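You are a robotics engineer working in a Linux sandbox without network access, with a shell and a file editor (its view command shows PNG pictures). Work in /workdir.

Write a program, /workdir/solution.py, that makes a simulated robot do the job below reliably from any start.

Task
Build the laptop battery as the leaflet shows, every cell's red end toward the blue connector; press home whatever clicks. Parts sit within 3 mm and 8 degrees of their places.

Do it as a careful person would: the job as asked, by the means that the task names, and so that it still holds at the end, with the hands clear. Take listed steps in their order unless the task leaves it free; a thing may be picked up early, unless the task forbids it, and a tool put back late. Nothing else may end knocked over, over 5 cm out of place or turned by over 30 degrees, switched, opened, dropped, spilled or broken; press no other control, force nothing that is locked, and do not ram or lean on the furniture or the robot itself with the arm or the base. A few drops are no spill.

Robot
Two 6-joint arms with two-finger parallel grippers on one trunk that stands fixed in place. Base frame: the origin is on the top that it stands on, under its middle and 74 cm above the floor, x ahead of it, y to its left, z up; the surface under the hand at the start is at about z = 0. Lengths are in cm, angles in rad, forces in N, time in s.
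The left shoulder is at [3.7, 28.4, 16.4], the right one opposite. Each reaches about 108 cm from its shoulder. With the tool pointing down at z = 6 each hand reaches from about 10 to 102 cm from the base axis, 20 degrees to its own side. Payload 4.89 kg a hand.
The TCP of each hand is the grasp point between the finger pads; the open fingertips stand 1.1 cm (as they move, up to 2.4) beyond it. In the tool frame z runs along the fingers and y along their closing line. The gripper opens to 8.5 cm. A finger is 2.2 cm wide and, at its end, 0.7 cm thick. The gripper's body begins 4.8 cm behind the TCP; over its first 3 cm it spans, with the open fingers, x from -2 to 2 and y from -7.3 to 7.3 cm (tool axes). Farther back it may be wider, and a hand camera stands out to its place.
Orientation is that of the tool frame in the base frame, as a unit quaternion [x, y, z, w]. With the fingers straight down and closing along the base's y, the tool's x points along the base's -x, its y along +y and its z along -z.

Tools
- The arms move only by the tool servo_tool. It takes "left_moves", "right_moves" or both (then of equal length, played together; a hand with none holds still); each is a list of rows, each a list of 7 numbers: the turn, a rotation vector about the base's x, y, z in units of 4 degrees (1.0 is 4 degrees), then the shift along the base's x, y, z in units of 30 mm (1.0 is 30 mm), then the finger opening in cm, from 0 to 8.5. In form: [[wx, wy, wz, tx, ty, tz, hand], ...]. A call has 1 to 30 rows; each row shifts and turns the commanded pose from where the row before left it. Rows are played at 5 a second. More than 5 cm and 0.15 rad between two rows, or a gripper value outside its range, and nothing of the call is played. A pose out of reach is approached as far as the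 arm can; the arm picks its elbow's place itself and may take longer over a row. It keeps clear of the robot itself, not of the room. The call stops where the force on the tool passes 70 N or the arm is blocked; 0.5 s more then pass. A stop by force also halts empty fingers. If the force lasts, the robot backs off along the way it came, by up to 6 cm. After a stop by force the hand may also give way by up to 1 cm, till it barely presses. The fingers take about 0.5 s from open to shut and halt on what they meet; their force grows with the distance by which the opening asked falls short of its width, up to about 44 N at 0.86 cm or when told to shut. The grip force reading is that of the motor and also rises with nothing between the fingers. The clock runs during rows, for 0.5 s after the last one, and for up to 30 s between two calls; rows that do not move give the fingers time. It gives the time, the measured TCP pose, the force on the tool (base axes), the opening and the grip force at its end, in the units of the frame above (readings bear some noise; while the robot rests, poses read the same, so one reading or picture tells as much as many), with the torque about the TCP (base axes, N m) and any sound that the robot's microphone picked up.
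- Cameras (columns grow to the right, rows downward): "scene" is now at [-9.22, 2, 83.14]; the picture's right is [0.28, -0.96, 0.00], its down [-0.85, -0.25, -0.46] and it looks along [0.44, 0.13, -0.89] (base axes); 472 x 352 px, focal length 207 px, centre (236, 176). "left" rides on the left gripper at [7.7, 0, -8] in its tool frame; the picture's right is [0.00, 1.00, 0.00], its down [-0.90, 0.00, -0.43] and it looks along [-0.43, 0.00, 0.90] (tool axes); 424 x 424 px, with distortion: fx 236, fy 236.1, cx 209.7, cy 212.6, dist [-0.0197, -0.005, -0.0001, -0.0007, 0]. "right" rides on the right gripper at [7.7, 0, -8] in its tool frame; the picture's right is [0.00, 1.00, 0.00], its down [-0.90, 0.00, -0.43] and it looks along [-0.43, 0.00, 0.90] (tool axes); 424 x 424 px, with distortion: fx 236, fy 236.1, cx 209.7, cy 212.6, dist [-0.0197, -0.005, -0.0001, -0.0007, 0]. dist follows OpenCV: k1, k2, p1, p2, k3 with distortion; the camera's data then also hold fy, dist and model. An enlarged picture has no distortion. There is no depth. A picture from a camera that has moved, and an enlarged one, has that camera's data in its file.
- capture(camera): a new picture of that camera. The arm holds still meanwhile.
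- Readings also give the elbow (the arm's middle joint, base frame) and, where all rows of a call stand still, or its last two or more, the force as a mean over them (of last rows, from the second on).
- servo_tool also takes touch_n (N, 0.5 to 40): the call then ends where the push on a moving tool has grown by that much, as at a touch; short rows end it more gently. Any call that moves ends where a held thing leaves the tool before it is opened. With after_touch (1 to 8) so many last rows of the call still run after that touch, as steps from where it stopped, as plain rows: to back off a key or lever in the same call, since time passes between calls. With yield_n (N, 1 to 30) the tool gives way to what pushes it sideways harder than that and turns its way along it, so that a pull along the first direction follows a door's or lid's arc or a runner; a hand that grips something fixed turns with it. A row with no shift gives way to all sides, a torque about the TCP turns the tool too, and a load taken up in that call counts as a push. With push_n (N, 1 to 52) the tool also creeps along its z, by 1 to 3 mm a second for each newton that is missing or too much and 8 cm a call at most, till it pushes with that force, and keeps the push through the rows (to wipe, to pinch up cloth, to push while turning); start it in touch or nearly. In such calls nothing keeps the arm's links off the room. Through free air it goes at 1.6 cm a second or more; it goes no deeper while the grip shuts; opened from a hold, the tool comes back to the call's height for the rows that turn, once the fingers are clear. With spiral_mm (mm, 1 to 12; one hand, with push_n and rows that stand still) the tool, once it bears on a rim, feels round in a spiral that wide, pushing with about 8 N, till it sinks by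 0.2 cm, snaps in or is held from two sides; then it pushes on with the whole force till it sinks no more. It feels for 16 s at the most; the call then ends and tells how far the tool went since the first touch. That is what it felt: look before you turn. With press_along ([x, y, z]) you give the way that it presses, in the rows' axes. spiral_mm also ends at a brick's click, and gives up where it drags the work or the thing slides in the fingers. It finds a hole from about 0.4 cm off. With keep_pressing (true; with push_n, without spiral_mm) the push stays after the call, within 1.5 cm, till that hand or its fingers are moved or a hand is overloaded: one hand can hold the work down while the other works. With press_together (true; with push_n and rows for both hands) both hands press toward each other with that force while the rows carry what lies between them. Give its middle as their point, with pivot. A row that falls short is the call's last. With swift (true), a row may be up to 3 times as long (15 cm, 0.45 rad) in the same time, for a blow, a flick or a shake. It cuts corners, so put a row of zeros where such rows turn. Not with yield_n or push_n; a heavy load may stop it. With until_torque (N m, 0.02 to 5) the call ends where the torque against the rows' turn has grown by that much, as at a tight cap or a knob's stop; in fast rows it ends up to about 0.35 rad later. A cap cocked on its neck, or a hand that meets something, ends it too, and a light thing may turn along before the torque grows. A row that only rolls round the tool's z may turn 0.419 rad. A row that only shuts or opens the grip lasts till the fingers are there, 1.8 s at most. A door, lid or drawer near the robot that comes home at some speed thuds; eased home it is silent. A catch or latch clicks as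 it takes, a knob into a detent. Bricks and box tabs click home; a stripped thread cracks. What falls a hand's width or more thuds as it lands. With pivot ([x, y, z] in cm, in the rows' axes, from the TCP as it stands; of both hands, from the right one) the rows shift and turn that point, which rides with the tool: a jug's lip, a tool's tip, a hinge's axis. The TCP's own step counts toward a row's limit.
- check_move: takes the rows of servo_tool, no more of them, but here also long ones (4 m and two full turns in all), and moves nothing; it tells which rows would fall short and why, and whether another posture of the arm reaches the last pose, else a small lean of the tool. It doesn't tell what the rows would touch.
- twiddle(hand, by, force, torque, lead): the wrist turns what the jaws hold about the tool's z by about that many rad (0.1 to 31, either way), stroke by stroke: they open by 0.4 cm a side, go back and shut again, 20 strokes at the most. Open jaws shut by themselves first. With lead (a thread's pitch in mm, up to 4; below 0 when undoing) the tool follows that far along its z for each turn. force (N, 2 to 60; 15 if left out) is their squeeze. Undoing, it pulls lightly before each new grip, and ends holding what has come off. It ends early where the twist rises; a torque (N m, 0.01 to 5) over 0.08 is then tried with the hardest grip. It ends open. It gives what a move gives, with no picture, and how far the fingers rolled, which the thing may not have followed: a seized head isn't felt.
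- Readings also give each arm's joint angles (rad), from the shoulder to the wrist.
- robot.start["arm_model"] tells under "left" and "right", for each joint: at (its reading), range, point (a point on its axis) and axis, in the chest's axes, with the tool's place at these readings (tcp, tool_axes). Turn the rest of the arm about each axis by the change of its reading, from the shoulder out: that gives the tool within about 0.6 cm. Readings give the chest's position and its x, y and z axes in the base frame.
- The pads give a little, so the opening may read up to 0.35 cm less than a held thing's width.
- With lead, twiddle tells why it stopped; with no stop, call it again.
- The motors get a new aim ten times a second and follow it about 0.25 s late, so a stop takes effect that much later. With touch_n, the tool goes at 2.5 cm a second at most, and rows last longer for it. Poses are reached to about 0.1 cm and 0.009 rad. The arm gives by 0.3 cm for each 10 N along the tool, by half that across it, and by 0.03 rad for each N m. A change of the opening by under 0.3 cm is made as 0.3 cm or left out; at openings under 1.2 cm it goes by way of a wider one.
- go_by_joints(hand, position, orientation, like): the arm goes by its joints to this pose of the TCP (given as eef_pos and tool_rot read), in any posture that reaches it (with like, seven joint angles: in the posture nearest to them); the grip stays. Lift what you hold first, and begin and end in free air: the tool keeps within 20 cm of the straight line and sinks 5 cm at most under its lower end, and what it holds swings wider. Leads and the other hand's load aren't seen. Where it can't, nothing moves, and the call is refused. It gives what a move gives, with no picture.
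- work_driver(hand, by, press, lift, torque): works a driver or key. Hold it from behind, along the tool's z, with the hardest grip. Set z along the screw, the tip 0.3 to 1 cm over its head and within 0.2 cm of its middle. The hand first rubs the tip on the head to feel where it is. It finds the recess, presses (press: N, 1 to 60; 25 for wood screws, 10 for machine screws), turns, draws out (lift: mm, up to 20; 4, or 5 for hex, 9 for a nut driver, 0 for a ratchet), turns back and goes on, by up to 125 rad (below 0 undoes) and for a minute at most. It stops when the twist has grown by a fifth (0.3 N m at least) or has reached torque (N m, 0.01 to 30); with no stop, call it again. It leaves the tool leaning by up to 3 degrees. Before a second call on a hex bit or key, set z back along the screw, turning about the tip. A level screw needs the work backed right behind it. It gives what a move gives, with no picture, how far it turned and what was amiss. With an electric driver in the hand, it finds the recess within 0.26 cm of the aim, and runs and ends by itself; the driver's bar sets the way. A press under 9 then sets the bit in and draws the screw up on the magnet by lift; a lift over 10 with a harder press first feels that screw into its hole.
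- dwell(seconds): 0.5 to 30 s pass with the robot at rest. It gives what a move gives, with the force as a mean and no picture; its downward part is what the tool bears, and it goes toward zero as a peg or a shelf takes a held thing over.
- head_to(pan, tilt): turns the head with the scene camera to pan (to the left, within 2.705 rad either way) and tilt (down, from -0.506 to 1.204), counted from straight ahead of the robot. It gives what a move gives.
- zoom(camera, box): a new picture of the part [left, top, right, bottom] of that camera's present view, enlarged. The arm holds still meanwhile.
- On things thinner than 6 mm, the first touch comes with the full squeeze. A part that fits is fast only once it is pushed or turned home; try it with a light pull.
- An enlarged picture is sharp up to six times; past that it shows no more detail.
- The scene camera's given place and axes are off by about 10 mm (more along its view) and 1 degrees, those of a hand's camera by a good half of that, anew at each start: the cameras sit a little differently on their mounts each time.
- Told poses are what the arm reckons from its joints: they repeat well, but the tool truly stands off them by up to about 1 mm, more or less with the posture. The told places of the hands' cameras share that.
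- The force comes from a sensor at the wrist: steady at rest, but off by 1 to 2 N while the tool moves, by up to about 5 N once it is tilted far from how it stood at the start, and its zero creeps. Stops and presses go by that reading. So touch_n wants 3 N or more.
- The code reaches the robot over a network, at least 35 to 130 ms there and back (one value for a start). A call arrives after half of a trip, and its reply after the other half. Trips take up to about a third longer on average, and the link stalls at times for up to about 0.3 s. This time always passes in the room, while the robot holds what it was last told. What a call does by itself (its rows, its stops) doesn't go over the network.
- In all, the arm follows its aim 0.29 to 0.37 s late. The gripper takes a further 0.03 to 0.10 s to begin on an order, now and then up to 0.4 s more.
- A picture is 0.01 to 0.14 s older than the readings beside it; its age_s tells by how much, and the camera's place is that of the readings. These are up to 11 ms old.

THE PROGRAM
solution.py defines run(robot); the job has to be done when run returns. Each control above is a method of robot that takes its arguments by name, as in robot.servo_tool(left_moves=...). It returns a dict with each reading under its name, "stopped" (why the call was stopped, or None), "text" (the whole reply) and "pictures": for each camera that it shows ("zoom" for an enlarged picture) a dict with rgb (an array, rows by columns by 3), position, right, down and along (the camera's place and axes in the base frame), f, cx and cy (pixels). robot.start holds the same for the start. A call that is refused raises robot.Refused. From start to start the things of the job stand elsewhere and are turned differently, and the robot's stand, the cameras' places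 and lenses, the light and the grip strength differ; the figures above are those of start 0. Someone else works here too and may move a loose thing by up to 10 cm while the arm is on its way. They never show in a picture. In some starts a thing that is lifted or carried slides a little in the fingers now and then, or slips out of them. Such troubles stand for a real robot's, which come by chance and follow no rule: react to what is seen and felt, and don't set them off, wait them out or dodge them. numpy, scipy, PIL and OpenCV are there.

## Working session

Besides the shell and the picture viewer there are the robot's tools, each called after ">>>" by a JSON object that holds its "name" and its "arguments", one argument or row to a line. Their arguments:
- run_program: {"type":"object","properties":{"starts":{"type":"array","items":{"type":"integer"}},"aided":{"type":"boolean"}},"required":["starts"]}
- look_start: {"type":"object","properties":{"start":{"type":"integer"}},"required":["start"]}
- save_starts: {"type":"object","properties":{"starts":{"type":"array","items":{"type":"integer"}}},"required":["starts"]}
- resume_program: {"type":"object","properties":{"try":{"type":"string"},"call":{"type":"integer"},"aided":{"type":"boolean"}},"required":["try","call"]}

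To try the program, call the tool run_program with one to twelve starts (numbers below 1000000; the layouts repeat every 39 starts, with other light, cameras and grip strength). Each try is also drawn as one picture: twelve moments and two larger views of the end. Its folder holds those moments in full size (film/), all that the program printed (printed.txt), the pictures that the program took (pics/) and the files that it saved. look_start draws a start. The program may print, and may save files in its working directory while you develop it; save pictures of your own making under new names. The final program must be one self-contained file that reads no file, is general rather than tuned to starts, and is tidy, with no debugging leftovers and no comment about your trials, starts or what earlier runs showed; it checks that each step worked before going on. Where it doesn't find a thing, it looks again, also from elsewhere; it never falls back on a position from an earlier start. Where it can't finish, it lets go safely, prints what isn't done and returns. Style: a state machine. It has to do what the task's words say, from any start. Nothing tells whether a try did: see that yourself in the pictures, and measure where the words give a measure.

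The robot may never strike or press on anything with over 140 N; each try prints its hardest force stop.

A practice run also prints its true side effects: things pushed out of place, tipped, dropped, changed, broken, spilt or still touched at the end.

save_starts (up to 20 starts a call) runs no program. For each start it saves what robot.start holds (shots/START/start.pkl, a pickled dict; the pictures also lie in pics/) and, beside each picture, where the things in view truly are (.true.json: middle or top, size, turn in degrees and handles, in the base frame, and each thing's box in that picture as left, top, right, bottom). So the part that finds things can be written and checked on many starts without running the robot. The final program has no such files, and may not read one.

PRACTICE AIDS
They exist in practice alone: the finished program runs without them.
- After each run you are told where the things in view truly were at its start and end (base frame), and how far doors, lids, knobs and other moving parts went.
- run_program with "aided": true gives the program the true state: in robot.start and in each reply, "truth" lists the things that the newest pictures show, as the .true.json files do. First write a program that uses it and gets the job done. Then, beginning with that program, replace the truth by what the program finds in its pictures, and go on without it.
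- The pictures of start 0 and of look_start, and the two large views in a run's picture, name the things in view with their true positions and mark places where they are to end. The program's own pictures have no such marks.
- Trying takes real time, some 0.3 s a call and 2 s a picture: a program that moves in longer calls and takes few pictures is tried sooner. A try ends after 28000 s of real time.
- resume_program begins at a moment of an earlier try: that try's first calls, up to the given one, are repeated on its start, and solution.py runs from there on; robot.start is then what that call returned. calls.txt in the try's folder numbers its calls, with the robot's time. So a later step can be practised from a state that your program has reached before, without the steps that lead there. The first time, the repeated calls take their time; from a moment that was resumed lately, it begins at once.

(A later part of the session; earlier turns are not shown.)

>>> {"name": "run_program", "arguments": {
  "starts": [0,4,12,17],
  "aided": true
}}

```text
start 0: the program ran to its end; ended at 420 s after 387 calls; force stops 0; side effects: none; picture: runs/017_start0/film.png
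truly, at the start (base frame, cm): green battery cell middle [22.8, 23.7, 1.9], turned 90.0 degrees; green battery cell middle [42.9, 32.9, 1.9], turned 113.0 degrees; green battery cell middle [28.2, 23.7, 1.9], turned -90.0 degrees; green battery cell middle [22.6, 34.4, 2.1], turned -61.0 degrees; green battery cell middle [33.6, 23.7, 1.9], turned -90.0 degrees; protection board middle [21.8, 5.5, 2.0], turned -90.0 degrees; cell clamp middle [31.5, -12.5, 2.0], turned -82.0 degrees; cell clamp middle [31.5, -17.7, 2.0], turned -100.0 degrees; cell clamp middle [31.5, -22.9, 2.0], turned -86.0 degrees; connector block middle [42.4, -8.7, 1.6], turned 77.0 degrees; thermal fuse middle [42.3, -28.1, 1.4], turned -35.0 degrees; upper battery shell middle [39.5, 5.5, 1.8], turned -90.0 degrees; battery leaflet middle [56.2, 3.6, 13.3], turned -91.0 degrees; lower battery shell middle [29.8, 5.5, 2.2], turned -90.0 degrees; grey job board middle [30.3, 5.5, 1.0], turned -90.0 degrees; orange cloth middle [28.8, -53.1, 1.7], its own corners [[26.4, -49.2, 0.1], [21.1, -56.9, 0.3], [31.8, -61.6, 0.1], [39.6, -44.0, 0.1]], 29% lying open
truly, at the end (base frame, cm): contact plate middle [29.5, 10.0, 2.1], turned -90.0 degrees; contact plate middle [29.5, 3.1, 2.1], turned -90.0 degrees; contact plate middle [29.7, -3.6, 2.4], turned -93.0 degrees; green battery cell middle [26.5, 47.6, 0.9], turned -158.0 degrees; green battery cell middle [22.8, 23.7, 1.9], turned 90.0 degrees; green battery cell middle [42.9, 32.9, 1.9], turned 113.0 degrees; green battery cell middle [28.2, 23.7, 1.9], turned -90.0 degrees; green battery cell middle [22.6, 34.4, 2.1], turned -61.0 degrees; green battery cell middle [33.6, 23.7, 1.9], turned -90.0 degrees; protection board middle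 [21.8, 5.5, 2.0], turned -90.0 degrees; cell clamp middle [31.5, -12.5, 2.0], turned -82.0 degrees; cell clamp middle [31.5, -17.7, 2.0], turned -100.0 degrees; cell clamp middle [31.5, -22.9, 2.0], turned -86.0 degrees; connector block middle [42.4, -8.7, 1.6], turned 68.0 degrees; thermal fuse middle [42.3, -28.1, 1.4], turned -35.0 degrees; upper battery shell middle [39.5, 5.5, 1.8], turned -90.0 degrees
real 493 s | insert: the contact plate does not go in | The contact plate at (9.4, -0.2) cm from the shell's middle could not be put in. | Not done: contact plate at (9.4, -0.2) cm from the shell's middle; cell at (-7.7, 0.8) cm from the shell's mid

start 4: the program ran to its end; ended at 1104 s after 892 calls; force stops 0; side effects: none; picture: runs/017_start4/film.png
truly, at the start (base frame, cm): green battery cell middle [47.5, 42.0, 1.9], turned -177.0 degrees; green battery cell middle [46.2, 31.8, 1.9], turned 160.0 degrees; green battery cell middle [42.2, 27.0, 1.9], turned -14.0 degrees; cell clamp middle [36.5, -7.5, 2.0], turned -82.0 degrees; cell clamp middle [36.5, -12.7, 2.0], turned -100.0 degrees; cell clamp middle [36.5, -17.9, 2.0], turned -86.0 degrees; connector block middle [50.5, -4.6, 1.1], turned -10.0 degrees; thermal fuse middle [55.5, -13.9, 0.4], turned -20.0 degrees; upper battery shell middle [44.5, 10.5, 1.8], turned -90.0 degrees; battery leaflet middle [61.3, 10.5, 13.3], turned -90.0 degrees; orange cloth middle [33.8, -48.1, 1.7], its own corners [[31.4, -44.2, 0.1], [26.1, -51.9, 0.3], [36.8, -56.6, 0.1], [44.6, -39.0, 0.1]], 29% lying open; lower battery shell middle [34.8, 10.5, 2.2], turned -90.0 degrees; grey job board middle [35.3, 10.5, 1.0], turned -90.0 degrees
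truly, at the end (base frame, cm): contact plate middle [34.5, 21.7, 2.1], turned -91.0 degrees; contact plate middle [34.5, 14.8, 2.1], turned -89.0 degrees; contact plate middle [34.5, 8.0, 2.1], turned -90.0 degrees; contact plate middle [34.5, 1.1, 2.1], turned -90.0 degrees; green battery cell middle [33.4, 11.4, 2.1], turned -90.0 degrees; green battery cell middle [35.7, 18.3, 2.1], turned -90.0 degrees; green battery cell middle [33.5, 18.2, 2.1], turned -90.0 degrees; green battery cell middle [35.7, 4.6, 2.1], turned -90.0 degrees; green battery cell middle [33.4, 4.5, 2.1], turned -90.0 degrees; green battery cell middle [35.7, 11.4, 2.1], turned -90.0 degrees; protection board middle [37.1, 11.3, 2.2], turned -90.0 degrees; cell clamp middle [36.5, -7.5, 2.0], turned -82.0 degrees; cell clamp middle [36.5, -12.7, 2.0], turned -100.0 degrees; cell clamp middle [36.5, -17.9, 2.0], turned -86.0 degrees; connector block middle [35.4, -0.4, 2.5], turned 90.0 degrees; thermal fuse middle [33.2, -0.4, 2.4], turned 90.0 degrees
real 1258 s |    !! heard: snap |    !! heard: snap | pick: the fingers missed the protection board | insert: the protection board does not go in | The protection board at (-0.9, 2.3) cm from the shell's middle could not be put in. | Not done: protection board at (-0.9, 2.3) cm from the shell's middle; cell clamp at (-5.7, -0.2) cm from the s

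start 12: the program ran to its end; ended at 425 s after 405 calls; force stops 0; side effects: none; picture: runs/017_start12/film.png
truly, at the start (base frame, cm): green battery cell middle [38.5, 31.5, 2.0], turned 109.0 degrees; green battery cell middle [47.4, 42.3, 1.9], turned -33.0 degrees; green battery cell middle [44.2, 28.5, 1.9], turned 96.0 degrees; connector block middle [48.2, -7.0, 1.6], turned -33.0 degrees; thermal fuse middle [41.6, -26.7, 0.4], turned -171.0 degrees; upper battery shell middle [46.0, 10.7, 1.8], turned 93.0 degrees; battery leaflet middle [62.0, 12.4, 13.3], turned -87.0 degrees; lower battery shell middle [34.8, 10.5, 2.2], turned -90.0 degrees; grey job board middle [35.3, 10.5, 1.0], turned -90.0 degrees
truly, at the end (base frame, cm): contact plate middle [34.6, 21.8, 2.1], turned -90.0 degrees; contact plate middle [34.5, 14.8, 2.1], turned -90.0 degrees; contact plate middle [34.6, 8.0, 2.1], turned -90.0 degrees; contact plate middle [34.6, 1.2, 2.4], turned -90.0 degrees; green battery cell middle [38.5, 31.6, 2.0], turned 108.0 degrees; green battery cell middle [47.4, 42.3, 1.9], turned -33.0 degrees; green battery cell middle [44.2, 28.5, 1.9], turned 96.0 degrees; protection board middle [26.8, 10.5, 2.0], turned -90.0 degrees; cell clamp middle [36.5, -7.5, 2.0], turned -82.0 degrees; cell clamp middle [36.5, -12.7, 2.0], turned -100.0 degrees; cell clamp middle [36.5, -17.9, 2.0], turned -86.0 degrees; connector block middle [48.2, -7.0, 1.6], turned -33.0 degrees; thermal fuse middle [41.6, -26.7, 0.4], turned -171.0 degrees; upper battery shell middle [46.0, 10.7, 1.8], turned 93.0 degrees
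real 488 s | insert: the contact plate does not go in | The contact plate at (9.4, -0.2) cm from the shell's middle could not be put in. | Not done: contact plate at (9.4, -0.2) cm from the shell's middle; cell at (-7.7, 0.8) cm from the shell's mid

start 17: the program ran to its end; ended at 344 s after 326 calls; force stops 0; side effects: none; picture: runs/017_start17/film.png
truly, at the start (base frame, cm): green battery cell middle [18.9, 31.7, 1.9], turned -90.0 degrees; green battery cell middle [42.9, 32.1, 1.9], turned -1.0 degrees; green battery cell middle [24.6, 35.6, 1.9], turned 71.0 degrees; green battery cell middle [30.0, 26.3, 2.2], turned -168.0 degrees; green battery cell middle [34.4, 40.2, 1.7], turned -114.0 degrees; green battery cell middle [40.7, 26.4, 1.9], turned 132.0 degrees; protection board middle [21.8, 5.5, 2.0], turned -90.0 degrees; connector block middle [44.8, 7.1, 1.1], turned 1.0 degrees; thermal fuse middle [49.7, -23.5, 0.4], turned 98.0 degrees; upper battery shell middle [39.5, 5.5, 1.8], turned -90.0 degrees; battery leaflet middle [57.3, 2.0, 13.3], turned -90.0 degrees; lower battery shell middle [29.8, 5.5, 2.2], turned -90.0 degrees; grey job board middle [30.3, 5.5, 1.0], turned -90.0 degrees
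truly, at the end (base frame, cm): contact plate middle [24.7, -8.2, 1.4], turned -90.0 degrees; contact plate middle [29.6, 10.0, 2.1], turned -90.0 degrees; contact plate middle [29.6, 3.1, 2.1], turned -90.0 degrees; green battery cell middle [42.9, 32.1, 1.9], turned -1.0 degrees; green battery cell middle [24.6, 35.6, 1.9], turned 71.0 degrees; green battery cell middle [30.0, 26.3, 2.2], turned -167.0 degrees; green battery cell middle [34.5, 40.2, 1.7], turned -114.0 degrees; green battery cell middle [40.7, 26.4, 1.9], turned 132.0 degrees; protection board middle [21.8, 5.5, 2.0], turned -90.0 degrees; cell clamp middle [31.5, -12.5, 2.0], turned -82.0 degrees; cell clamp middle [31.5, -17.7, 2.0], turned -100.0 degrees; cell clamp middle [31.5, -22.9, 2.0], turned -86.0 degrees; connector block middle [44.8, 7.1, 1.1], turned 1.0 degrees; thermal fuse middle [49.7, -23.5, 0.4], turned 98.0 degrees; upper battery shell middle [39.5, 5.5, 1.8], turned -90.0 degrees
real 343 s | pick: the fingers missed the contact plate | pick: the fingers missed the contact plate | pick: the fingers missed the contact plate | pick: the fingers missed the contact plate | pick: the fingers missed the contact plate | pick: the fingers missed the contact plate | pick: the fingers missed the contact plate | pick: the fingers missed the contact plate | The contact plate at (9.4, -0.2) cm from the shell's middle could not be put in. | Not done: contact plate at (9.4, -0.2) cm from the shell's middle; cell at (-7.7, 0.8) cm from the shell's mid
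```

```bash
cd /workdir; head -c 14000 runs/017_start4/trace.txt | cut -c1-190
```

```text
[survey] t=0 call=0 
[calibrate] t=5 call=5 
[take_stock] t=46 call=41 
   leaflet [51.46 10.47  0.01] 43.0 clutter [array([ 36.33, -42.26,   2.01])]
   contact plate [ 28.5 -18.4   1.9] -89; contact plate [ 28.5 -14.6   1.9] -89; contact plate [ 28.5 -10.8   1.9] -89; contact plate [28.4 -7.   1.9] -89; cell clamp [ 36.7 -18.    2. ] -85
[choose] t=55 call=54 
[examine] t=55 call=54 contact plate [-11.18  -0.25]
   fit#13 lower shell v[20, 21] sup 0.71 p [34.83 10.48  1.01] yaw -89.6 tilt 0.0 d [-0.01 -0.    0.  ] w [ 0. -0. -0.] T[34.8, 10.5, 2.2] y-90.0 t0
   fit#14 contact plate v[22] sup 0.98 p [28.35 -7.09  1.86] yaw -89.5 tilt 0.2 d [-0.09 -0.05 -0.05] w [0.  0.2 0.1] T[28.3, -7.0, 1.9] y-90.0 t0
   plan right ('fit', np.float64(0.32), 'open 1.32', 'roll -38', array([-0.,  0., -1.]))
[pick] t=62 call=62 
   fit#15 contact plate v[22, 23] sup 0.75 p [28.34 -7.07  1.88] yaw -89.1 tilt 0.3 d [-0.    0.02  0.01] w [0.  0.1 0.5] T[28.3, -7.0, 1.9] y-90.0 t0
   fit#16 contact plate v[23] sup 0.80 p [28.35 -7.02  1.88] yaw -90.0 tilt 0.3 d [ 0.    0.05 -0.  ] w [-0.   0.  -0.9] T[28.3, -7.0, 1.9] y-90.0 t0
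   feel (5,) free left [ 0.06 -0.04 -0.1 ] dR [-0.   0.2 -0. ] F [ 0.2 -0.5  0.6] w 1.36
   feel (18,) free left [ 0.03  0.01 -0.08] dR [-0.   0.2 -0. ] F [ 0.2 -0.1 -0.2] w 0.25
[insert] t=72 call=69 contact plate [-11.18  -0.25]
   fit#17 contact plate v[24] sup 0.66 p [34.52 21.61  5.2 ] yaw -89.7 tilt 0.9 d [ 0.02  0.01 -0.01] w [ 0.1 -1.4  0.2] T[34.6, 21.6, 5.1] y-90.0 t1
   feel (4,) touch left [ 0.05 -0.01  0.24] dR [-0.   0.5  0.1] F [1.5 0.1 1.3] w 0.25
[check] t=86 call=79 
   fit#18 lower shell v[26, 27] sup 0.68 p [34.87 10.44  1.01] yaw -89.6 tilt 0.0 d [ 0.04 -0.04 -0.  ] w [ 0.  -0.   0.1] T[34.8, 10.5, 2.2] y-90.0 t0
   fit#19 contact plate v[25, 28] sup 0.89 p [34.51 21.65  1.98] yaw -89.3 tilt 1.1 d [-0.   -0.   -0.13] w [-1.1 -0.2  0.4] T[34.5, 21.7, 2.1] y-90.0 t0
[choose] t=88 call=84 
[examine] t=88 call=84 contact plate [-4.32 -0.25]
   fit#20 contact plate v[29] sup 0.98 p [ 28.36 -10.88   1.85] yaw -89.6 tilt 0.2 d [-0.1  -0.05 -0.06] w [0.  0.2 0. ] T[28.3, -10.8, 1.9] y-90.0 t0
   plan right ('fit', np.float64(0.28), 'open 1.32', 'roll -33', array([-0.,  0., -1.]))
[pick] t=91 call=88 
   fit#21 contact plate v[29, 30] sup 0.80 p [ 28.36 -10.86   1.85] yaw -89.4 tilt 0.2 d [ 0.    0.02 -0.  ] w [ 0.  -0.   0.2] T[28.3, -10.8, 1.9] y-90.0 t0
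   fit#22 contact plate v[30] sup 0.84 p [ 28.36 -10.83   1.85] yaw -89.9 tilt 0.2 d [0.   0.04 0.  ] w [-0.  -0.  -0.5] T[28.3, -10.8, 1.9] y-90.0 t0
   feel (5,) free left [ 0.02 -0.03 -0.01] dR [ 0.3 -0.4 -0.2] F [ 0.3 -0.4  1.2] w 1.21
   feel (18,) free left [ 0.05 -0.02 -0.01] dR [ 0.3 -0.4 -0.3] F [ 1.8 -0.3 -0.3] w 0.25
[insert] t=102 call=95 contact plate [-4.32 -0.25]
   fit#23 contact plate v[31] sup 0.85 p [34.54 14.71  5.3 ] yaw -89.7 tilt 0.3 d [ 0.01 -0.03  0.  ] w [-0.1  0.4 -0.4] T[34.5, 14.8, 5.3] y-90.0 t1
   feel (4,) touch left [-0.01 -0.01  0.43] dR [ 0.  -0.1 -0.5] F [ 1.  -0.5  0.9] w 0.25
[check] t=115 call=105 
   fit#24 lower shell v[33, 34] sup 0.65 p [34.86 10.56  1.01] yaw -89.6 tilt 0.0 d [-0.    0.12 -0.  ] w [ 0. -0.  0.] T[34.8, 10.6, 2.2] y-90.0 t0
   fit#25 contact plate v[32, 35] sup 0.96 p [34.56 14.96  2.1 ] yaw -89.6 tilt 0.5 d [-0.02  0.21 -0.01] w [-0.4  0.2 -0. ] T[34.5, 15.0, 2.1] y-90.0 t2
[choose] t=117 call=110 
[examine] t=117 call=110 contact plate [ 2.54 -0.25]
   fit#26 contact plate v[36] sup 0.98 p [ 28.36 -14.7    1.85] yaw -89.6 tilt 0.2 d [-0.13 -0.08 -0.06] w [0.  0.2 0.1] T[28.3, -14.6, 1.9] y-90.0 t0
   plan right ('fit', np.float64(0.23), 'open 1.32', 'roll -27', array([-0.,  0., -1.]))
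[pick] t=120 call=114 
   fit#27 contact plate v[36, 37] sup 0.80 p [ 28.36 -14.68   1.88] yaw -89.3 tilt 0.3 d [0.   0.01 0.02] w [0.1 0.1 0.3] T[28.3, -14.6, 1.9] y-90.0 t0
   fit#28 contact plate v[37] sup 0.81 p [ 28.36 -14.64   1.88] yaw -89.8 tilt 0.3 d [0.   0.04 0.  ] w [-0.  -0.  -0.4] T[28.3, -14.6, 1.9] y-90.0 t0
   feel (5,) free left [-0.01  0.03 -0.01] dR [ 0.  -0.  -0.1] F [ 0.9 -0.7  1.1] w 1.21
   feel (18,) free left [0.02 0.04 0.04] dR [ 0.  -0.  -0.1] F [ 0.5  0.1 -0.2] w 0.25
[insert] t=133 call=123 contact plate [ 2.54 -0.25]
   fit#29 contact plate v[38] sup 0.84 p [34.6   8.07  5.34] yaw -89.2 tilt 0.1 d [-0.    0.01 -0.  ] w [ 0.1 -0.1 -0.2] T[34.5, 8.1, 5.3] y-89.0 t0
   feel (4,) touch left [-0.04  0.02  0.5 ] dR [0.1 0.2 0.1] F [ 1.5 -0.3  0.6] w 0.25
   feel (4,) touch left [0.06 0.03 0.87] dR [ 0.1 -0.3  0.1] F [ 0.9 -0.7  1.4] w 0.25
   feel (4,) touch left [ 0.01 -0.02  0.43] dR [-0.3  0.2 -0.3] F [ 1.  -0.3  0.5] w 0.25
[check] t=158 call=139 
   fit#30 lower shell v[40, 41] sup 0.77 p [34.81 10.51  1.01] yaw -89.6 tilt 0.0 d [-0.05 -0.04 -0.  ] w [-0. -0. -0.] T[34.8, 10.6, 2.2] y-90.0 t0
   fit#31 contact plate v[39, 42] sup 0.71 p [34.51  8.19  2.15] yaw -89.6 tilt 0.5 d [-0.12  0.18  0.04] w [-0.1  0.5 -0.1] T[34.5, 8.2, 2.1] y-90.0 t7
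[choose] t=159 call=144 
[examine] t=159 call=144 contact plate [ 9.4  -0.25]
   fit#32 contact plate v[43] sup 0.97 p [ 28.36 -18.51   1.86] yaw -89.7 tilt 0.2 d [-0.16 -0.11 -0.06] w [0.1 0.2 0. ] T[28.3, -18.4, 1.9] y-90.0 t0
   plan right ('fit', np.float64(0.18), 'open 1.32', 'roll -21', array([-0.,  0., -1.]))
[pick] t=162 call=148 
   fit#33 contact plate v[43, 44] sup 0.72 p [ 28.36 -18.48   1.88] yaw -89.1 tilt 0.3 d [0.   0.03 0.03] w [0.  0.1 0.5] T[28.3, -18.4, 1.9] y-90.0 t0
   fit#34 contact plate v[44] sup 0.85 p [ 28.36 -18.44   1.88] yaw -89.9 tilt 0.3 d [ 0.    0.04 -0.  ] w [-0.   0.  -0.8] T[28.3, -18.4, 1.9] y-90.0 t0
   feel (5,) free left [ 0.   -0.04  0.08] dR [ 0.  -0.4  0. ] F [ 0.9 -0.7  0.3] w 1.21
   feel (18,) free left [-0.04 -0.02  0.05] dR [ 0.  -0.4  0. ] F [ 1.  -0.5  0.7] w 0.19
[insert] t=173 call=155 contact plate [ 9.4  -0.25]
   fit#35 contact plate v[45] sup 0.61 p [34.66  1.17  5.37] yaw -89.5 tilt 0.3 d [-0.01 -0.02 -0.  ] w [-0.1 -0.1 -0.2] T[34.6, 1.2, 5.4] y-90.0 t1
   feel (4,) touch left [0.01 0.03 0.32] dR [ 0.1  0.1 -0.1] F [ 1.2 -0.6  1.1] w 0.19
[check] t=186 call=165 
   fit#36 lower shell v[47, 48] sup 0.78 p [34.84 10.54  1.01] yaw -89.6 tilt 0.0 d [0.03 0.02 0.  ] w [ 0. -0. -0.] T[34.8, 10.6, 2.2] y-90.0 t0
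   fit#37 contact plate v[46, 49] sup 0.78 p [34.67  1.39  2.22] yaw -89.4 tilt 0.4 d [0.05 0.29 0.11] w [-0.4 -0.2  0.2] T[34.6, 1.3, 2.1] y-90.0 t8
[choose] t=188 call=170 
[examine] t=188 call=170 cell [-7.75  0.85]
   fit#38 lower shell v[50, 51] sup 0.69 p [34.88 10.57  1.08] yaw -90.2 tilt 0.0 d [ 0.04  0.04 -0.  ] w [-0.  -0.  -0.6] T[34.8, 10.6, 2.2] y-90.0 t0
   fit#39 cell v[52] sup 0.88 p [22.35 -1.87  1.94] yaw -77.8 tilt 2.4 d [0.12 0.07 0.27] w [ 1.8 -1.9 -0.4] T[22.3, -1.9, 1.9] y-78.0 t1
   plan left ('fit', np.float64(0.21), 'open 2.90', 'roll -24', array([-0.  ,  0.01, -1.  ]))
[pick] t=197 call=180 
   fit#40 cell v[52, 53] sup 0.79 p [22.36 -1.88  1.95] yaw -77.9 tilt 2.9 d [ 0.01 -0.01  0.01] w [-1.  -2.9 -0. ] T[22.3, -1.9, 1.9] y-78.0 t1
   fit#41 cell v[53] sup 0.74 p [22.37 -1.89  1.95] yaw -77.9 tilt 1.0 d [ 0.01 -0.    0.  ] w [ 0.  0. -0.] T[22.3, -1.9, 1.9] y-78.0 t1
   feel (5,) free left [-0.12  0.04  0.05] dR [ 0.4 -0.   0.1] F [-1.4 -0.5  1.4] w 2.91
   feel (18,) free left [-0.07  0.01  0.05] dR [ 0.2 -0.   0.1] F [-1.3 -1.  -0.1] w 1.8
[insert] t=210 call=187 cell [-7.75  0.85]
   fit#42 cell v[54] sup 0.72 p [35.81 18.34  6.4 ] yaw -90.0 tilt 0.1 d [ 0.01  0.07 -0.02] w [ 0.   0.  -0.1] T[35.7, 18.3, 6.3] y-90.0 t1
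   feel (4,) free left [-0.05 -0.01  0.15] dR [-0.1  0.   0.2] F [-0.2 -0.2  0.1] w 1.8
[check] t=226 call=198 
   fit#43 lower shell v[56, 57] sup 0.78 p [34.85 10.57  1.08] yaw -90.2 tilt 0.0 d [-0.03 -0.    0.  ] w [-0. -0.  0.] T[34.8, 10.6, 2.2] y-90.0 t0
   fit#44 cell v[55, 58] sup 0.60 p [35.68 18.32  2.53] yaw -90.0 tilt 9.9 d [-0.07 -0.    0.35] w [1.8 9.7 0.4] T[35.6, 18.3, 2.1] y-90.0 t0
[choose] t=230 call=203 
[examine] t=230 call=203 cell [-0.89  0.85]
   fit#45 cell v[59] sup 0.82 p [42.29 27.03  1.88] yaw -13.9 tilt 6.9 d [ 0.02  0.18 -0.05] w [-6.1 -4.8 -0.3] T[42.2, 27.0, 1.9] y-14.0 t0
   plan left ('fit', np.float64(0.1), 'open 2.90', 'roll -12', array([ 0.09, -0.02, -1.  ]))
[pick] t=232 call=207 
   fit#46 cell v[59, 60] sup 0.86 p [42.24 27.04  2.09] yaw -13.8 tilt 2.6 d [-0.05  0.01  0.2 ] w [3.1 6.6 0.2] T[42.2, 27.0, 1.9] y-14.0 t0
   fit#47 cell v[60] sup 0.83 p [42.23 27.04  2.09] yaw -13.9 tilt 2.2 d [-0.  0.  0.] w [-0.  -0.  -0.1] T[42.2, 27.0, 1.9] y-14.0 t0
   feel (5,) free left [ 0.08  0.03 -0.01] dR [ 0.1  0.1 -0.1] F [-0.5 -0.2  1.2] w 2.88
   feel (18,) free left [0.05 0.04 0.  ] dR [ 0.1  0.1 -0.1] F [-0.9  0.1  0.5] w 1.8
[insert] t=243 call=214 cell [-0.89  0.85]
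   fit#48 cell v[61] sup 0.72 p [35.78 11.52  6.32] yaw -90.2 tilt 1.1 d [ 0.04  0.03 -0.07] w [-0.  -1.1 -0.1] T[35.7, 11.4, 6.1] y-90.0 t3
   feel (4,) free left [0.01 0.06 0.01] dR [-0.2 -0.  -0. ] F [-0.7 -0.9  1.6] w 1.8
[check] t=257 call=223 
   fit#49 lower shell v[63, 64] sup 0.84 p [34.82 10.56  1.08] yaw -90.2 tilt 0.0 d [-0.03 -0.01 -0.  ] w [-0. -0. -0.] T[34.8, 10.6, 2.2] y-90.0 t0
   fit#50 cell v[62, 65] sup 0.47 p [35.69 11.27  2.16] yaw -89.6 tilt 31.9 d [-0.01 -0.18 -0.02] w [-0.5 31.9  0.4] T[35.6, 11.4, 2.1] y-90.0 t0
[choose] t=261 call=228 
[examine] t=261 call=228 cell [5.97 0.85]
   fit#51 cell v[66] sup 0.95 p [46.23 31.84  1.99] yaw 160.0 tilt 3.1 d [-0.53  0.37  0.1 ] w [ 1.3  2.6 -0.2] T[46.2, 31.8, 1.9] y160.0 t0
   plan left ('fit', np.float64(0.2), 'open 2.90', 'roll -23', array([-0.05,  0.02, -1.  ]))
[pick] t=264 call=233 
   fit#52 cell v[66, 67] sup 0.81 p [46.23 31.84  1.97] yaw 160.2 tilt 3.3 d [ 0.01 -0.   -0.01] w [ 2.1 -2.2  0.1] T[46.2, 31.8, 1.9] y160.0 t0
   fit#53 cell v[67] sup 0.71 p [46.24 31.84  1.97] yaw 160.4 tilt 1.7 d [0. 0. 0.] w [-0.  -0.   0.2] T[46.2, 31.8, 1.9] y160.0 t0
   feel (5,) free left [0.08 0.05 0.06] dR [-0.1  0.1 -0.2] F [-0.4 -0.6  0.8] w 2.88
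   feel (18,) free left [0.03 0.05 0.1 ] dR [-0.1  0.1 -0.2] F [-0.8 -0.7 -0.5] w 1.8
[insert] t=276 call=240 cell [5.97 0.85]
   fit#54 cell v[68] sup 0.70 p [35.66  4.59  6.3 ] yaw -90.7 tilt 0.3 d [-0.    0.04 -0.03] w [-0.   0.4  0.4] T[35.6, 4.7, 6.2] y-90.0 t4
   feel (4,) free left [0.08 0.03 0.1 ] dR [ 0.3  0.  -0. ] F [-0.3 -0.2  0.8] w 1.8
[check] t=293 call=251 
   fit#55 lower shell v[70, 71] sup 0.69 p [34.87 10.58  1.08] yaw -90.2 tilt 0.0 d [ 0.05  0.02 -0.  ] w [-0. -0.  0.] T[34.8, 10.6, 2.2] y-90.0 t0
   fit#56 cell v[69, 72] sup 0.55 p [35.74  4.5   2.47] yaw -90.6 tilt 17.4 d [ 0.09 -0.08  0.29] w [-1.4 17.4 -0.6] T[35.7, 4.7, 2.1] y-90.0 t0
[choose] t=299 call=258 
[examine] t=299 call=258 cell [-7.75 -1.35]
   fit#57 cell v[73] sup 0.94 p [21.05 31.79  1.7 ] yaw -15.5 tilt 19.2 d [ 0.38  0.01 -0.1 ] w [-14.2 -18.2   0.8] T[21.0, 31.7, 1.7] y-15.0 t16
   plan left ('move', np.float64(12.82), 'open 2.90', 'roll -18', array([-0.24,  0.07, -0.97]))
[pick] t=302 call=262 
   fit#58 cell v[73, 74] sup 0.88 p [21.06 31.8   1.67] yaw -15.6 tilt 19.7 d [ 0.01  0.01 -0.03] w [-8.1  1.9 -2.7] T[21.0, 31.7, 1.7] y-15.0 t16
   fit#59 cell v[74] sup 0.83 p [21.06 31.79  1.67] yaw -15.6 tilt 17.7 d [-0. -0. -0.] w [-0. -0. -0.] T[21.0, 31.7, 1.7] y-15.0 t16
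   feel (5,) free left [0.08 0.05 0.05] dR [ 0.4  0.1 -0.2] F [-0.7 -0.6  0.4] w 2.88
   feel (18,) free left [0.04 0.04 0.02] dR [ 0.4  0.1 -0.2] F [ 0.1  0.  -0.1] w 1.8
[set_aside] t=313 call=269 
   feel (4,) touch left [ 0.04 -0.02  0.49] dR [-0.   0.1  0. ] F [-0.3 -0.7  0.5] w 1.8
[examine] t=327 call=276 cell [-7.75 -1.35]
   fit#60 cell v[75] sup 0.90 p [43.78 29.51  2.  ] yaw 91.2 tilt 3.5 d [ 0.02  0.01 -0.09] w [ 1.8 -3.2  0.6] T[43.7, 29.5, 1.9] y91.0 t4
   plan left ('fit', np.float64(0.74), 'open 2.90', 'roll -88', array([-0.  ,  0.03, -1.  ]))
[pick] t=331 call=280 
   fit#61 cell v[75, 76] sup 0.79 p [43.81 29.51  2.01] yaw 90.9 tilt 7.8 d [ 0.03 -0.01  0.01] w [-0.7 -7.7 -0.5] T[43.7, 29.5, 1.9] y91.0 t4
   fit#62 cell v[76] sup 0.81 p [43.84 29.5   2.  ] yaw 90.8 tilt 0.9 d [ 0.03 -0.   -0.  ] w [ 0.  0. -0.] T[43.7, 29.5, 1.9] y91.0 t4
   feel (5,) free left [0.05 0.08 0.01] dR [ 0.2 -0.1 -0.2] F [-0.6 -0.5  0.8] w 2.88
   feel (18,) free left [ 0.02  0.1  -0.01] dR [ 0.2 -0.1 -0.2] F [-0.9 -0.5  0.4] w 1.8
[insert] t=344 call=287 cell [-7.75 -1.35]
   fit#63 cell v[77] sup 0.67 p [33.48 18.32  6.22] yaw -90.6 tilt 0.6 d [ 0.03  0.07 -0.05] w [-0.   0.3  0.5] T[33.5, 18.4, 6.1] y-90.0 t3
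   feel (4,) free left [-0.03 -0.01  0.01] dR [-0.5  0.3 -0. ] F [-1.1 -0.5  0.8] w 1.8
[check] t=359 call=296 
   fit#64 lower shell v[79, 80] sup 0.82 p [34.91 10.57  1.08] yaw -90.2 tilt 0.0 d [ 0.04 -0.01  0.  ] w [-0. -0. -0.] T[34.9, 10.6, 2.2] y-90.0 t0
   fit#65 cell v[78, 81] sup 0.59 p [33.64 18.49  2.19] yaw -90.5 tilt 18.8 d [0.09 0.17 0.01] w [ 2.2 18.7  0.1] T[33.6, 18.4, 2.1] y-90.0 t1
[choose] t=363 call=301 
[examine] t=363 call=301 cell [-0.89 -1.35]
   fit#66 cell v[82] sup 0.93 p [47.54 42.04  1.92] yaw -177.5 tilt 4.2 d [-0.57  0.2   0.06] w [3.  4.5 0.6] T[47.5, 42.0, 1.9] y-177.0 t0
   plan left ('fit', np.float64(0.13), 'open 2.90', 'roll -15', array([-0.05, -0.  , -1.  ]))
[pick] t=366 call=305 
   fit#67 cell v[82, 83] sup 0.81 p [47.55 42.05  1.93] yaw -177.4 tilt 7.2 d [0.01 0.   0.01] w [-7.  -1.5  0.4] T[47.5, 42.0, 1.9] y-177.0 t0
   fit#68 cell v[83] sup 0.70 p [47.55 42.03  1.93] yaw -177.4 tilt 1.5 d [ 0.   -0.02  0.  ] w [ 0. -0. -0.] T[47.5, 42.0, 1.9] y-177.0 t0
   feel (5,) free left [ 0.03 -0.   -0.  ] dR [ 0.   0.4 -0.1] F [-0.9 -0.4  0.8] w 2.88
   feel (18,) free left [-0.03
```

```bash
cd /workdir; grep -n "examine.*fuse" runs/017_start4/trace.txt | head -1; awk '/examine.*fuse/{f=1} f' runs/017_start4/trace.txt | head -130 | cut -c1-170
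```

```text
171:[examine] t=432 call=354 thermal fuse [10.86 -1.59]
[examine] t=432 call=354 thermal fuse [10.86 -1.59]
   fit#78 lower shell v[96, 97] sup 0.72 p [34.93 10.54  1.01] yaw -89.5 tilt 0.0 d [-0.01 -0.04 -0.  ] w [ 0.  -0.   0.7] T[34.9, 10.6, 2.2] y-90.0 t0
   recognise thermal fuse sup 0.72 p [ 55.5  -14.04   0.33] R2 [-0.91  0.4  -0.08] T[55.5, -13.9, 0.4] y-20.0 t90
   fit#84 thermal fuse v[98, 99, 100] sup 0.60 p [ 55.47 -13.96   0.48] yaw 144.0 tilt 79.0 d [-0.03  0.08  0.15] w [16.7  0.7  2.5] T[55.5, -13.9, 0.4] y-20.0 t90
   plan right None
   fit#85 lower shell v[101, 102] sup 0.66 p [34.92 10.56  1.08] yaw -90.2 tilt 0.0 d [-0.01  0.02  0.  ] w [-0.  -0.  -0.6] T[34.9, 10.6, 2.2] y-90.0 t0
   recognise thermal fuse sup 0.86 p [ 55.59 -13.91   0.34] R2 [-0.15  0.99  0.06] T[55.5, -13.9, 0.4] y-20.0 t90
   fit#91 thermal fuse v[103, 104, 105] sup 0.78 p [ 55.5  -13.93   0.49] yaw 158.4 tilt 97.4 d [-0.09 -0.02  0.15] w [-8.4  7.4 -3.2] T[55.5, -13.9, 0.4] y-20.0 t90
   plan left ('roll', np.float64(3.51), 'open 2.10', 'roll -61', array([ 0.23,  0.41, -0.88]))
[pick] t=484 call=394 
   fit#92 thermal fuse v[103, 104, 105, 106] sup 0.76 p [ 55.52 -13.96   0.52] yaw 158.6 tilt 80.5 d [ 0.01 -0.03  0.03] w [-0.8  3.7  0.1] T[55.5, -13.9, 0.4] y-20.0 t90
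   fit#93 thermal fuse v[106] sup 0.96 p [ 55.53 -13.99   0.52] yaw 160.2 tilt 80.5 d [ 0.01 -0.03 -0.  ] w [-0.   0.   1.6] T[55.5, -13.9, 0.4] y-20.0 t90
   feel (5,) free left [-0.01  0.01  0.04] dR [ 0.4  0.1 -0.4] F [0.2 0.5 1.9] w 2.08
   feel (18,) free left [-0.01  0.01 -0.  ] dR [ 0.4  0.1 -0.4] F [-0.6  0.5  2.4] w 1.21
[set_aside] t=501 call=403 
   feel (4,) touch left [-0.02  0.03  0.55] dR [ 0.2 -0.1 -0.4] F [-0.4 -0.8  2.2] w 1.21
[examine] t=515 call=410 thermal fuse [10.86 -1.59]
   fit#94 lower shell v[107, 108] sup 0.74 p [34.9  10.55  1.01] yaw -89.6 tilt 0.0 d [-0.02 -0.02  0.  ] w [ 0.  -0.   0.6] T[34.9, 10.6, 2.2] y-90.0 t0
   recognise thermal fuse sup 0.91 p [24.01  0.62  1.61] R2 [-0.1   0.06  0.99] T[23.9, 0.6, 1.7] y45.0 t0
   plan right ('fit', np.float64(0.06), 'open 1.60', 'roll -7', array([ 0.11,  0.04, -0.99]))
[pick] t=528 call=425 
   fit#99 thermal fuse v[109, 110, 111] sup 0.84 p [23.97  0.62  1.65] yaw -137.1 tilt 5.5 d [-0.04  0.    0.03] w [-2.1  1.1 -2.6] T[23.9, 0.6, 1.7] y45.0 t0
   fit#100 thermal fuse v[111] sup 0.88 p [23.94  0.62  1.65] yaw -136.1 tilt 5.5 d [-0.03  0.   -0.  ] w [0. 0. 1.] T[23.9, 0.6, 1.7] y45.0 t0
   feel (5,) free left [-0.05  0.    0.01] dR [ 0.  -0.   0.1] F [1.5 0.  1.3] w 1.64
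   feel (18,) free left [-0.05  0.    0.02] dR [ 0.  -0.   0.1] F [ 1.  -0.4  0.1] w 0.71
[insert] t=540 call=432 thermal fuse [10.86 -1.59]
   fit#101 thermal fuse v[112] sup 0.83 p [33.27 -0.29  5.38] yaw -89.7 tilt 1.5 d [-0.01  0.    0.02] w [-0.  -1.3  0. ] T[33.3, -0.3, 5.5] y90.0 t4
   feel (4,) free left [-0.04  0.01  0.01] dR [-0.1  0.  -0.1] F [ 1.1 -0.4  2.3] w 0.71
[press] t=552 call=441 
   !! heard: snap
   feel (30,) touch left [-0.04  0.04  1.8 ] dR [ 0.1  0.1 -0.1] F [ 0.  -0.3  4.1] w 0.0
[check] t=561 call=446 
   fit#102 lower shell v[115, 116] sup 0.81 p [34.91 10.45  1.01] yaw -89.6 tilt 0.0 d [ 0.01 -0.1   0.  ] w [ 0. -0. -0.] T[34.9, 10.5, 2.2] y-90.0 t0
   fit#103 thermal fuse v[114, 117] sup 0.75 p [33.33 -0.41  2.46] yaw -92.5 tilt 0.3 d [-0.06 -0.1   0.25] w [ 0.3 -0.1 -2.9] T[33.3, -0.4, 2.4] y90.0 t0
[choose] t=567 call=453 
[examine] t=567 call=453 connector [10.85  0.6 ]
   recognise connector sup 0.79 p [50.65 -4.62  1.09] R2 [-0.06 -0.04  1.  ] T[50.5, -4.6, 1.1] y-10.0 t180
   plan right ('move', np.float64(10.29), 'open 3.30', 'roll -35', array([ 0.07,  0.03, -1.  ]))
[pick] t=571 call=460 
   fit#108 connector v[118, 119, 120] sup 0.81 p [50.65 -4.64  1.06] yaw 170.1 tilt 176.9 d [ 0.   -0.02 -0.02] w [-1.6  0.9 -1.4] T[50.5, -4.6, 1.1] y-10.0 t180
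   fit#109 connector v[120] sup 0.93 p [50.64 -4.64  1.06] yaw 170.1 tilt 176.9 d [-0.01 -0.   -0.  ] w [ 0.  0. -0.] T[50.5, -4.6, 1.1] y-10.0 t180
   feel (5,) free left [0.03 0.01 0.09] dR [ 0.3 -0.   0. ] F [ 0.4 -0.1  2.6] w 3.29
   feel (18,) free left [ 0.08 -0.01 -0.03] dR [ 0.3 -0.   0. ] F [ 1.3 -0.6 -0.4] w 2.39
[set_aside] t=583 call=467 
   feel (4,) touch left [0.04 0.03 0.31] dR [0.  0.  0.3] F [ 1.2 -0.3  0.9] w 2.39
[examine] t=596 call=474 connector [10.85  0.6 ]
   recognise connector sup 0.81 p [45.63 -7.02  2.01] R2 [ 0.03 -0.08  1.  ] T[45.5, -7.0, 2.1] y90.0 t180
   plan right ('move', np.float64(10.22), 'open 2.10', 'roll -26', array([ 0.08,  0.03, -1.  ]))
[pick] t=601 call=481 
   fit#114 connector v[121, 122, 123] sup 0.82 p [45.63 -7.    1.99] yaw 90.5 tilt 175.4 d [ 0.    0.02 -0.01] w [-1.6  0.2  0.2] T[45.5, -7.0, 2.1] y90.0 t180
   fit#115 connector v[123] sup 0.96 p [45.62 -6.99  1.99] yaw 90.7 tilt 175.4 d [-0.01  0.01  0.  ] w [-0.   0.   0.2] T[45.5, -7.0, 2.1] y90.0 t180
   feel (5,) free left [0.01 0.08 0.06] dR [ 0.3 -0.   0.1] F [ 0.8 -0.6  0.7] w 2.08
   feel (18,) free left [0.03 0.08 0.04] dR [ 0.3 -0.1  0.2] F [ 1.  -0.8 -1. ] w 1.21
[set_aside] t=612 call=488 
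   feel (4,) touch left [-0.02  0.08  0.35] dR [ 0.2  0.  -0.2] F [ 1.1 -0.4  0.2] w 1.21
[examine] t=623 call=495 connector [10.85  0.6 ]
   recognise connector sup 0.94 p [ 45.41 -10.4    1.98] R2 [ 0.01 -0.07  1.  ] T[45.3, -10.3, 2.1] y90.0 t180
   plan right ('move', np.float64(10.2), 'open 2.10', 'roll -23', array([ 0.07,  0.01, -1.  ]))
[pick] t=626 call=502 
   fit#120 connector v[124, 125, 126] sup 0.94 p [ 45.41 -10.4    1.97] yaw 90.4 tilt 176.5 d [ 0.    0.   -0.01] w [-0.4  0.3 -0. ] T[45.3, -10.3, 2.1] y90.0 t180
   fit#121 connector v[126] sup 0.97 p [ 45.4  -10.4    1.97] yaw 90.6 tilt 176.5 d [-0.01  0.01  0.  ] w [-0.   0.   0.3] T[45.3, -10.3, 2.1] y90.0 t180
   feel (5,) free left [ 0.07 -0.    0.08] dR [-0.1 -0.1 -0. ] F [1.2 0.1 0.7] w 2.08
   feel (18,) free left [ 0.04 -0.01  0.07] dR [-0.1 -0.1 -0. ] F [ 1.   0.1 -0.6] w 1.21
[set_aside] t=637 call=509 
   feel (4,) touch left [ 0.09 -0.04  0.31] dR [ 0.  0. -0.] F [ 1.3 -0.8  0.8] w 1.21
[examine] t=648 call=516 connector [10.85  0.6 ]
   recognise connector sup 0.94 p [ 45.5  -10.4    2.01] R2 [ 0.01  1.   -0.01] T[45.4, -10.4, 2.1] y90.0 t180
   plan right ('move', np.float64(10.19), 'open 2.10', 'roll -22', array([-0.01,  0.01, -1.  ]))
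[pick] t=651 call=523 
   fit#126 connector v[127, 128, 129] sup 0.94 p [ 45.51 -10.4    2.  ] yaw 90.5 tilt 90.9 d [ 0.    0.   -0.01] w [-0.2  0.4  0. ] T[45.4, -10.4, 2.1] y90.0 t180
   fit#127 connector v[129] sup 0.95 p [ 45.49 -10.4    2.  ] yaw 90.7 tilt 90.9 d [-0.01  0.01  0.  ] w [-0.   0.   0.2] T[45.4, -10.4, 2.1] y90.0 t180
   feel (5,) free left [-0.07 -0.03  0.02] dR [ 0.3 -0.3 -0.1] F [ 1.1 -1.1 -0.3] w 2.08
   feel (18,) free left [-0.   -0.03 -0.02] dR [ 0.1  0.2 -0.1] F [ 1.4  0.  -0.5] w 1.21
[set_aside] t=662 call=530 
   feel (4,) touch left [-0.08 -0.04  0.21] dR [ 0.  -0.2 -0.1] F [0.9 0.3 0.7] w 1.21
[examine] t=675 call=537 connector [10.85  0.6 ]
   recognise connector sup 0.75 p [45.54 -7.    2.03] R2 [0.11 0.01 0.99] T[45.4, -7.0, 2.1] y180.0 t180
   plan right ('roll', np.float64(5.17), 'open 3.30', 'roll -20', array([-0.37,  0.01, -0.93]))
[pick] t=680 call=544 
   fit#132 connector v[130, 131, 132] sup 0.84 p [45.43 -7.01  2.1 ] yaw 0.7 tilt 177.8 d [-0.11 -0.01  0.07] w [1.  4.9 0.5] T[45.4, -7.0, 2.1] y180.0 t180
   fit#133 connector v[132] sup 0.95 p [45.42 -7.02  2.1 ] yaw 0.6 tilt 177.8 d [-0. -0. -0.] w [-0.   0.  -0.1] T[45.4, -7.0, 2.1] y180.0 t180
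   feel (5,) free left [ 0.01  0.04 -0.03] dR [-0.1  0.1 -0.3] F [1.4 0.1 0.3] w 3.29
   feel (18,) free left [-0.01  0.03  0.02] dR [-0.1  0.1 -0.3] F [ 1.1 -0.1 -2. ] w 2.39
[set_aside] t=692 call=551 
   feel (4,) touch left [-0.07  0.1   0.43] dR [ 0.   0.2 -0.1] F [4.2 0.8 1.7] w 2.39
[examine] t=706 call=558 connector [10.85  0.6 ]
   recognise connector sup 0.91 p [ 45.37 -14.44   1.71] R2 [-1.    0.07  0.01] T[45.4, -14.4, 1.6] y167.0 t90
   fit#139 connector v[133, 134, 135] sup 0.80 p [ 45.43 -14.48   1.68] yaw -41.0 tilt 92.9 d [ 0.07 -0.03 -0.04] w [-3.8 -7.3 -1.2] T[45.4, -14.4, 1.6] y167.0 t90
   plan right ('roll', np.float64(4.33), 'open 3.30', 'roll 39', array([ 0.03, -0.72, -0.69]))
[pick] t=718 call=570 
   fit#140 connector v[133, 134, 135, 136] sup 0.84 p [ 45.42 -14.44   1.62] yaw -8.3 tilt 90.3 d [-0.02  0.03 -0.05] w [2.7 1.6 1. ] T[45.4, -14.4, 1.6] y167.0 t90
   fit#141 connector v[136] sup 0.94 p [ 45.38 -14.44   1.62] yaw -8.3 tilt 90.3 d [-0.03  0.   -0.  ] w [-0.   0.   0.2] T[45.4, -14.4, 1.6] y167.0 t90
   feel (5,) free left [-0.   -0.06  0.04] dR [-0.2  0.2  0.3] F [ 0.2 -1.6  1.6] w 3.29
   feel (18,) free left [-0.05 -0.09  0.01] dR [-0.2  0.2  0.3] F [ 1.2 -1.4  0.2] w 2.39
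[set_aside] t=730 call=577 
   feel (4,) touch left [-0.03 -0.07  0.49] dR [-0.   0.2  0.4] F [1.5 0.  1.4] w 2.39
[examine] t=742 call=584 connector [10.85  0.6 ]
   recognise connector sup 0.94 p [ 45.54 -10.71   1.98] R2 [ 0.01 -0.08  1.  ] T[45.4, -10.7, 2.1] y92.0 t0
   plan right ('fit', np.float64(0.57), 'open 3.30', 'roll 68', array([ 0.08,  0.02, -1.  ]))
[pick] t=748 call=591 
   fit#146 connector v[137, 138, 139] sup 0.78 p [ 45.39 -10.71   2.14] yaw 91.7 tilt 1.6 d [-0.14  0.    0.16] w [ 0.5  3.8 -0.4] T[45.4, -10.7, 2.1] y92.0 t0
   fit#147 connector v[139] sup 0.92 p [ 45.38 -10.71   2.14] yaw 91.7 tilt 1.6 d [-0.02  0.   -0.01] w [0.  0.  0.1] T[45.4, -10.7, 2.1] y92.0 t0
   feel (5,) free left [-0.11 -0.02  0.03] dR [ 0.  -0.3 -0. ] F [ 1.6 -0.6  0.5] w 3.29
   feel (18,) free left [-0.07 -0.03 -0.05] dR [ 0.  -0.3 -0. ] F [ 1.1 -0.6 -0.6] w 2.39
[insert] t=761 call=598 connector [10.85  0.6 ]
   fit#148 connector v[140] sup 0.87 p [35.54 -0.33  5.72] yaw 90.2 tilt 1.2 d [-0.05  0.01  0.03] w [-0.1 -1.2  0.2] T[35.5, -0.3, 5.8] y90.0 t2
   feel (4,) touch left [-0.02 -0.03  0.7 ] dR [ 0.1 -0.1 -0.2] F [ 1.4 -0.1  0.6] w 2.39
   feel (4,) touch left [-0.02  0.    0.8 ] dR [-0.4 -0.2  0.4] F [ 0.8 -1.   1.6] w 2.39
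   feel (4,) touch left [-0.03  0.03  0.59] dR [ 0.2 -0.1 -0.2] F [ 1.  -0.3 -0.5] w 2.39
   feel (4,) touch left [ 0.06 -0.06  0.77] dR [ 0.1  0.3 -0.3] F [ 0.6 -0.8  1.3] w 2.39
   feel (4,) touch left [-0.08  0.    0.74] dR [ 0.  -0.1  0.4] F [ 0.7 -0.8 -0.3] w 2.39
   feel (4,) touch left [-0.    0.04  0.8 ] dR [ 0.1 -0.2 -0.2] F [ 0.8 -0.7  1.1] w 2.39
   feel (4,) touch left [ 0.09 -0.    0.68] dR [-0.3  0.2 -0.2] F [ 1.2 -0.8  0.5] w 2.39
   feel (4,) touch left [-0.02  0.    0.82] dR [ 0.3  0.3 -0.2] F [ 1.6 -1.   1. ] w 2.39
   feel (4,) touch left [-0.01 -0.03  0.41] dR [-0.3 -0.3  0.4] F [ 0.9 -0.1  1.2] w 2.39
[press] t=820 call=632 
   !! heard: snap
   feel (30,) touch left [0.07 0.08 1.79] dR [ 0.1  0.1 -0.1] F [1.  0.6 1.9] w 0.0
[check] t=829 call=637 
   fit#149 lower shell v[143, 144] sup 0.74 p [34.91 10.43  1.01] yaw -89.6 tilt 0.0 d [-0.   -0.02  0.  ] w [ 0. -0.  0.] T[34.9, 10.5, 2.2] y-90.0 t0
   fit#150 connector v[142, 145] sup 0.66 p [35.48 -0.41  2.57] yaw 90.5 tilt 1.0 d [-0.11 -0.02  0.16] w [-1.  -0.1  0.1] T[35.5, -0.4, 2.5] y90.0 t0
[choose] t=835 call=644 
[examine] t=835 call=644 protection board [-0.89  2.31]
   fit#151 protection board v[146] sup 0.79 p [26.95 10.48  1.94] yaw -90.1 tilt 7.8 d [ 0.33 -0.11 -0.01] w [-1.2 -6.6 -0.3] T[26.8, 10.5, 2.0] y-90.0 t0
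   plan right ('fit', np.float64(0.26), 'open 1.30', 'roll 31', array([ 0.12, -0.07, -0.99]))
[pick] t=837 call=648 
   fit#152 protection board v[146, 147] sup 0.76 p [26.9  10.59  2.21] yaw -90.2 tilt 8.5 d [-0.04  0.11  0.27] w [-0.4 -0.5 -0.1] T[26.8, 10.5, 2.0] y-90.0 t0
   fit#153 protection board v[147] sup 0.81 p [26.89 10.6   2.21] yaw -90.2 tilt 8.5 d [-0.01  0.01 -0.  ] w [-0.   0.   0.1] T[26.8, 10.5, 2.0] y-90.0 t0
   feel (5,) free left [-0.02 -0.09 -0.07] dR [ 0.1  0.1 -0. ] F [ 0.4 -0.7  0.5] w 1.27
pick: the fingers missed the protection board
```

View /workdir/runs/017_start4/film.png

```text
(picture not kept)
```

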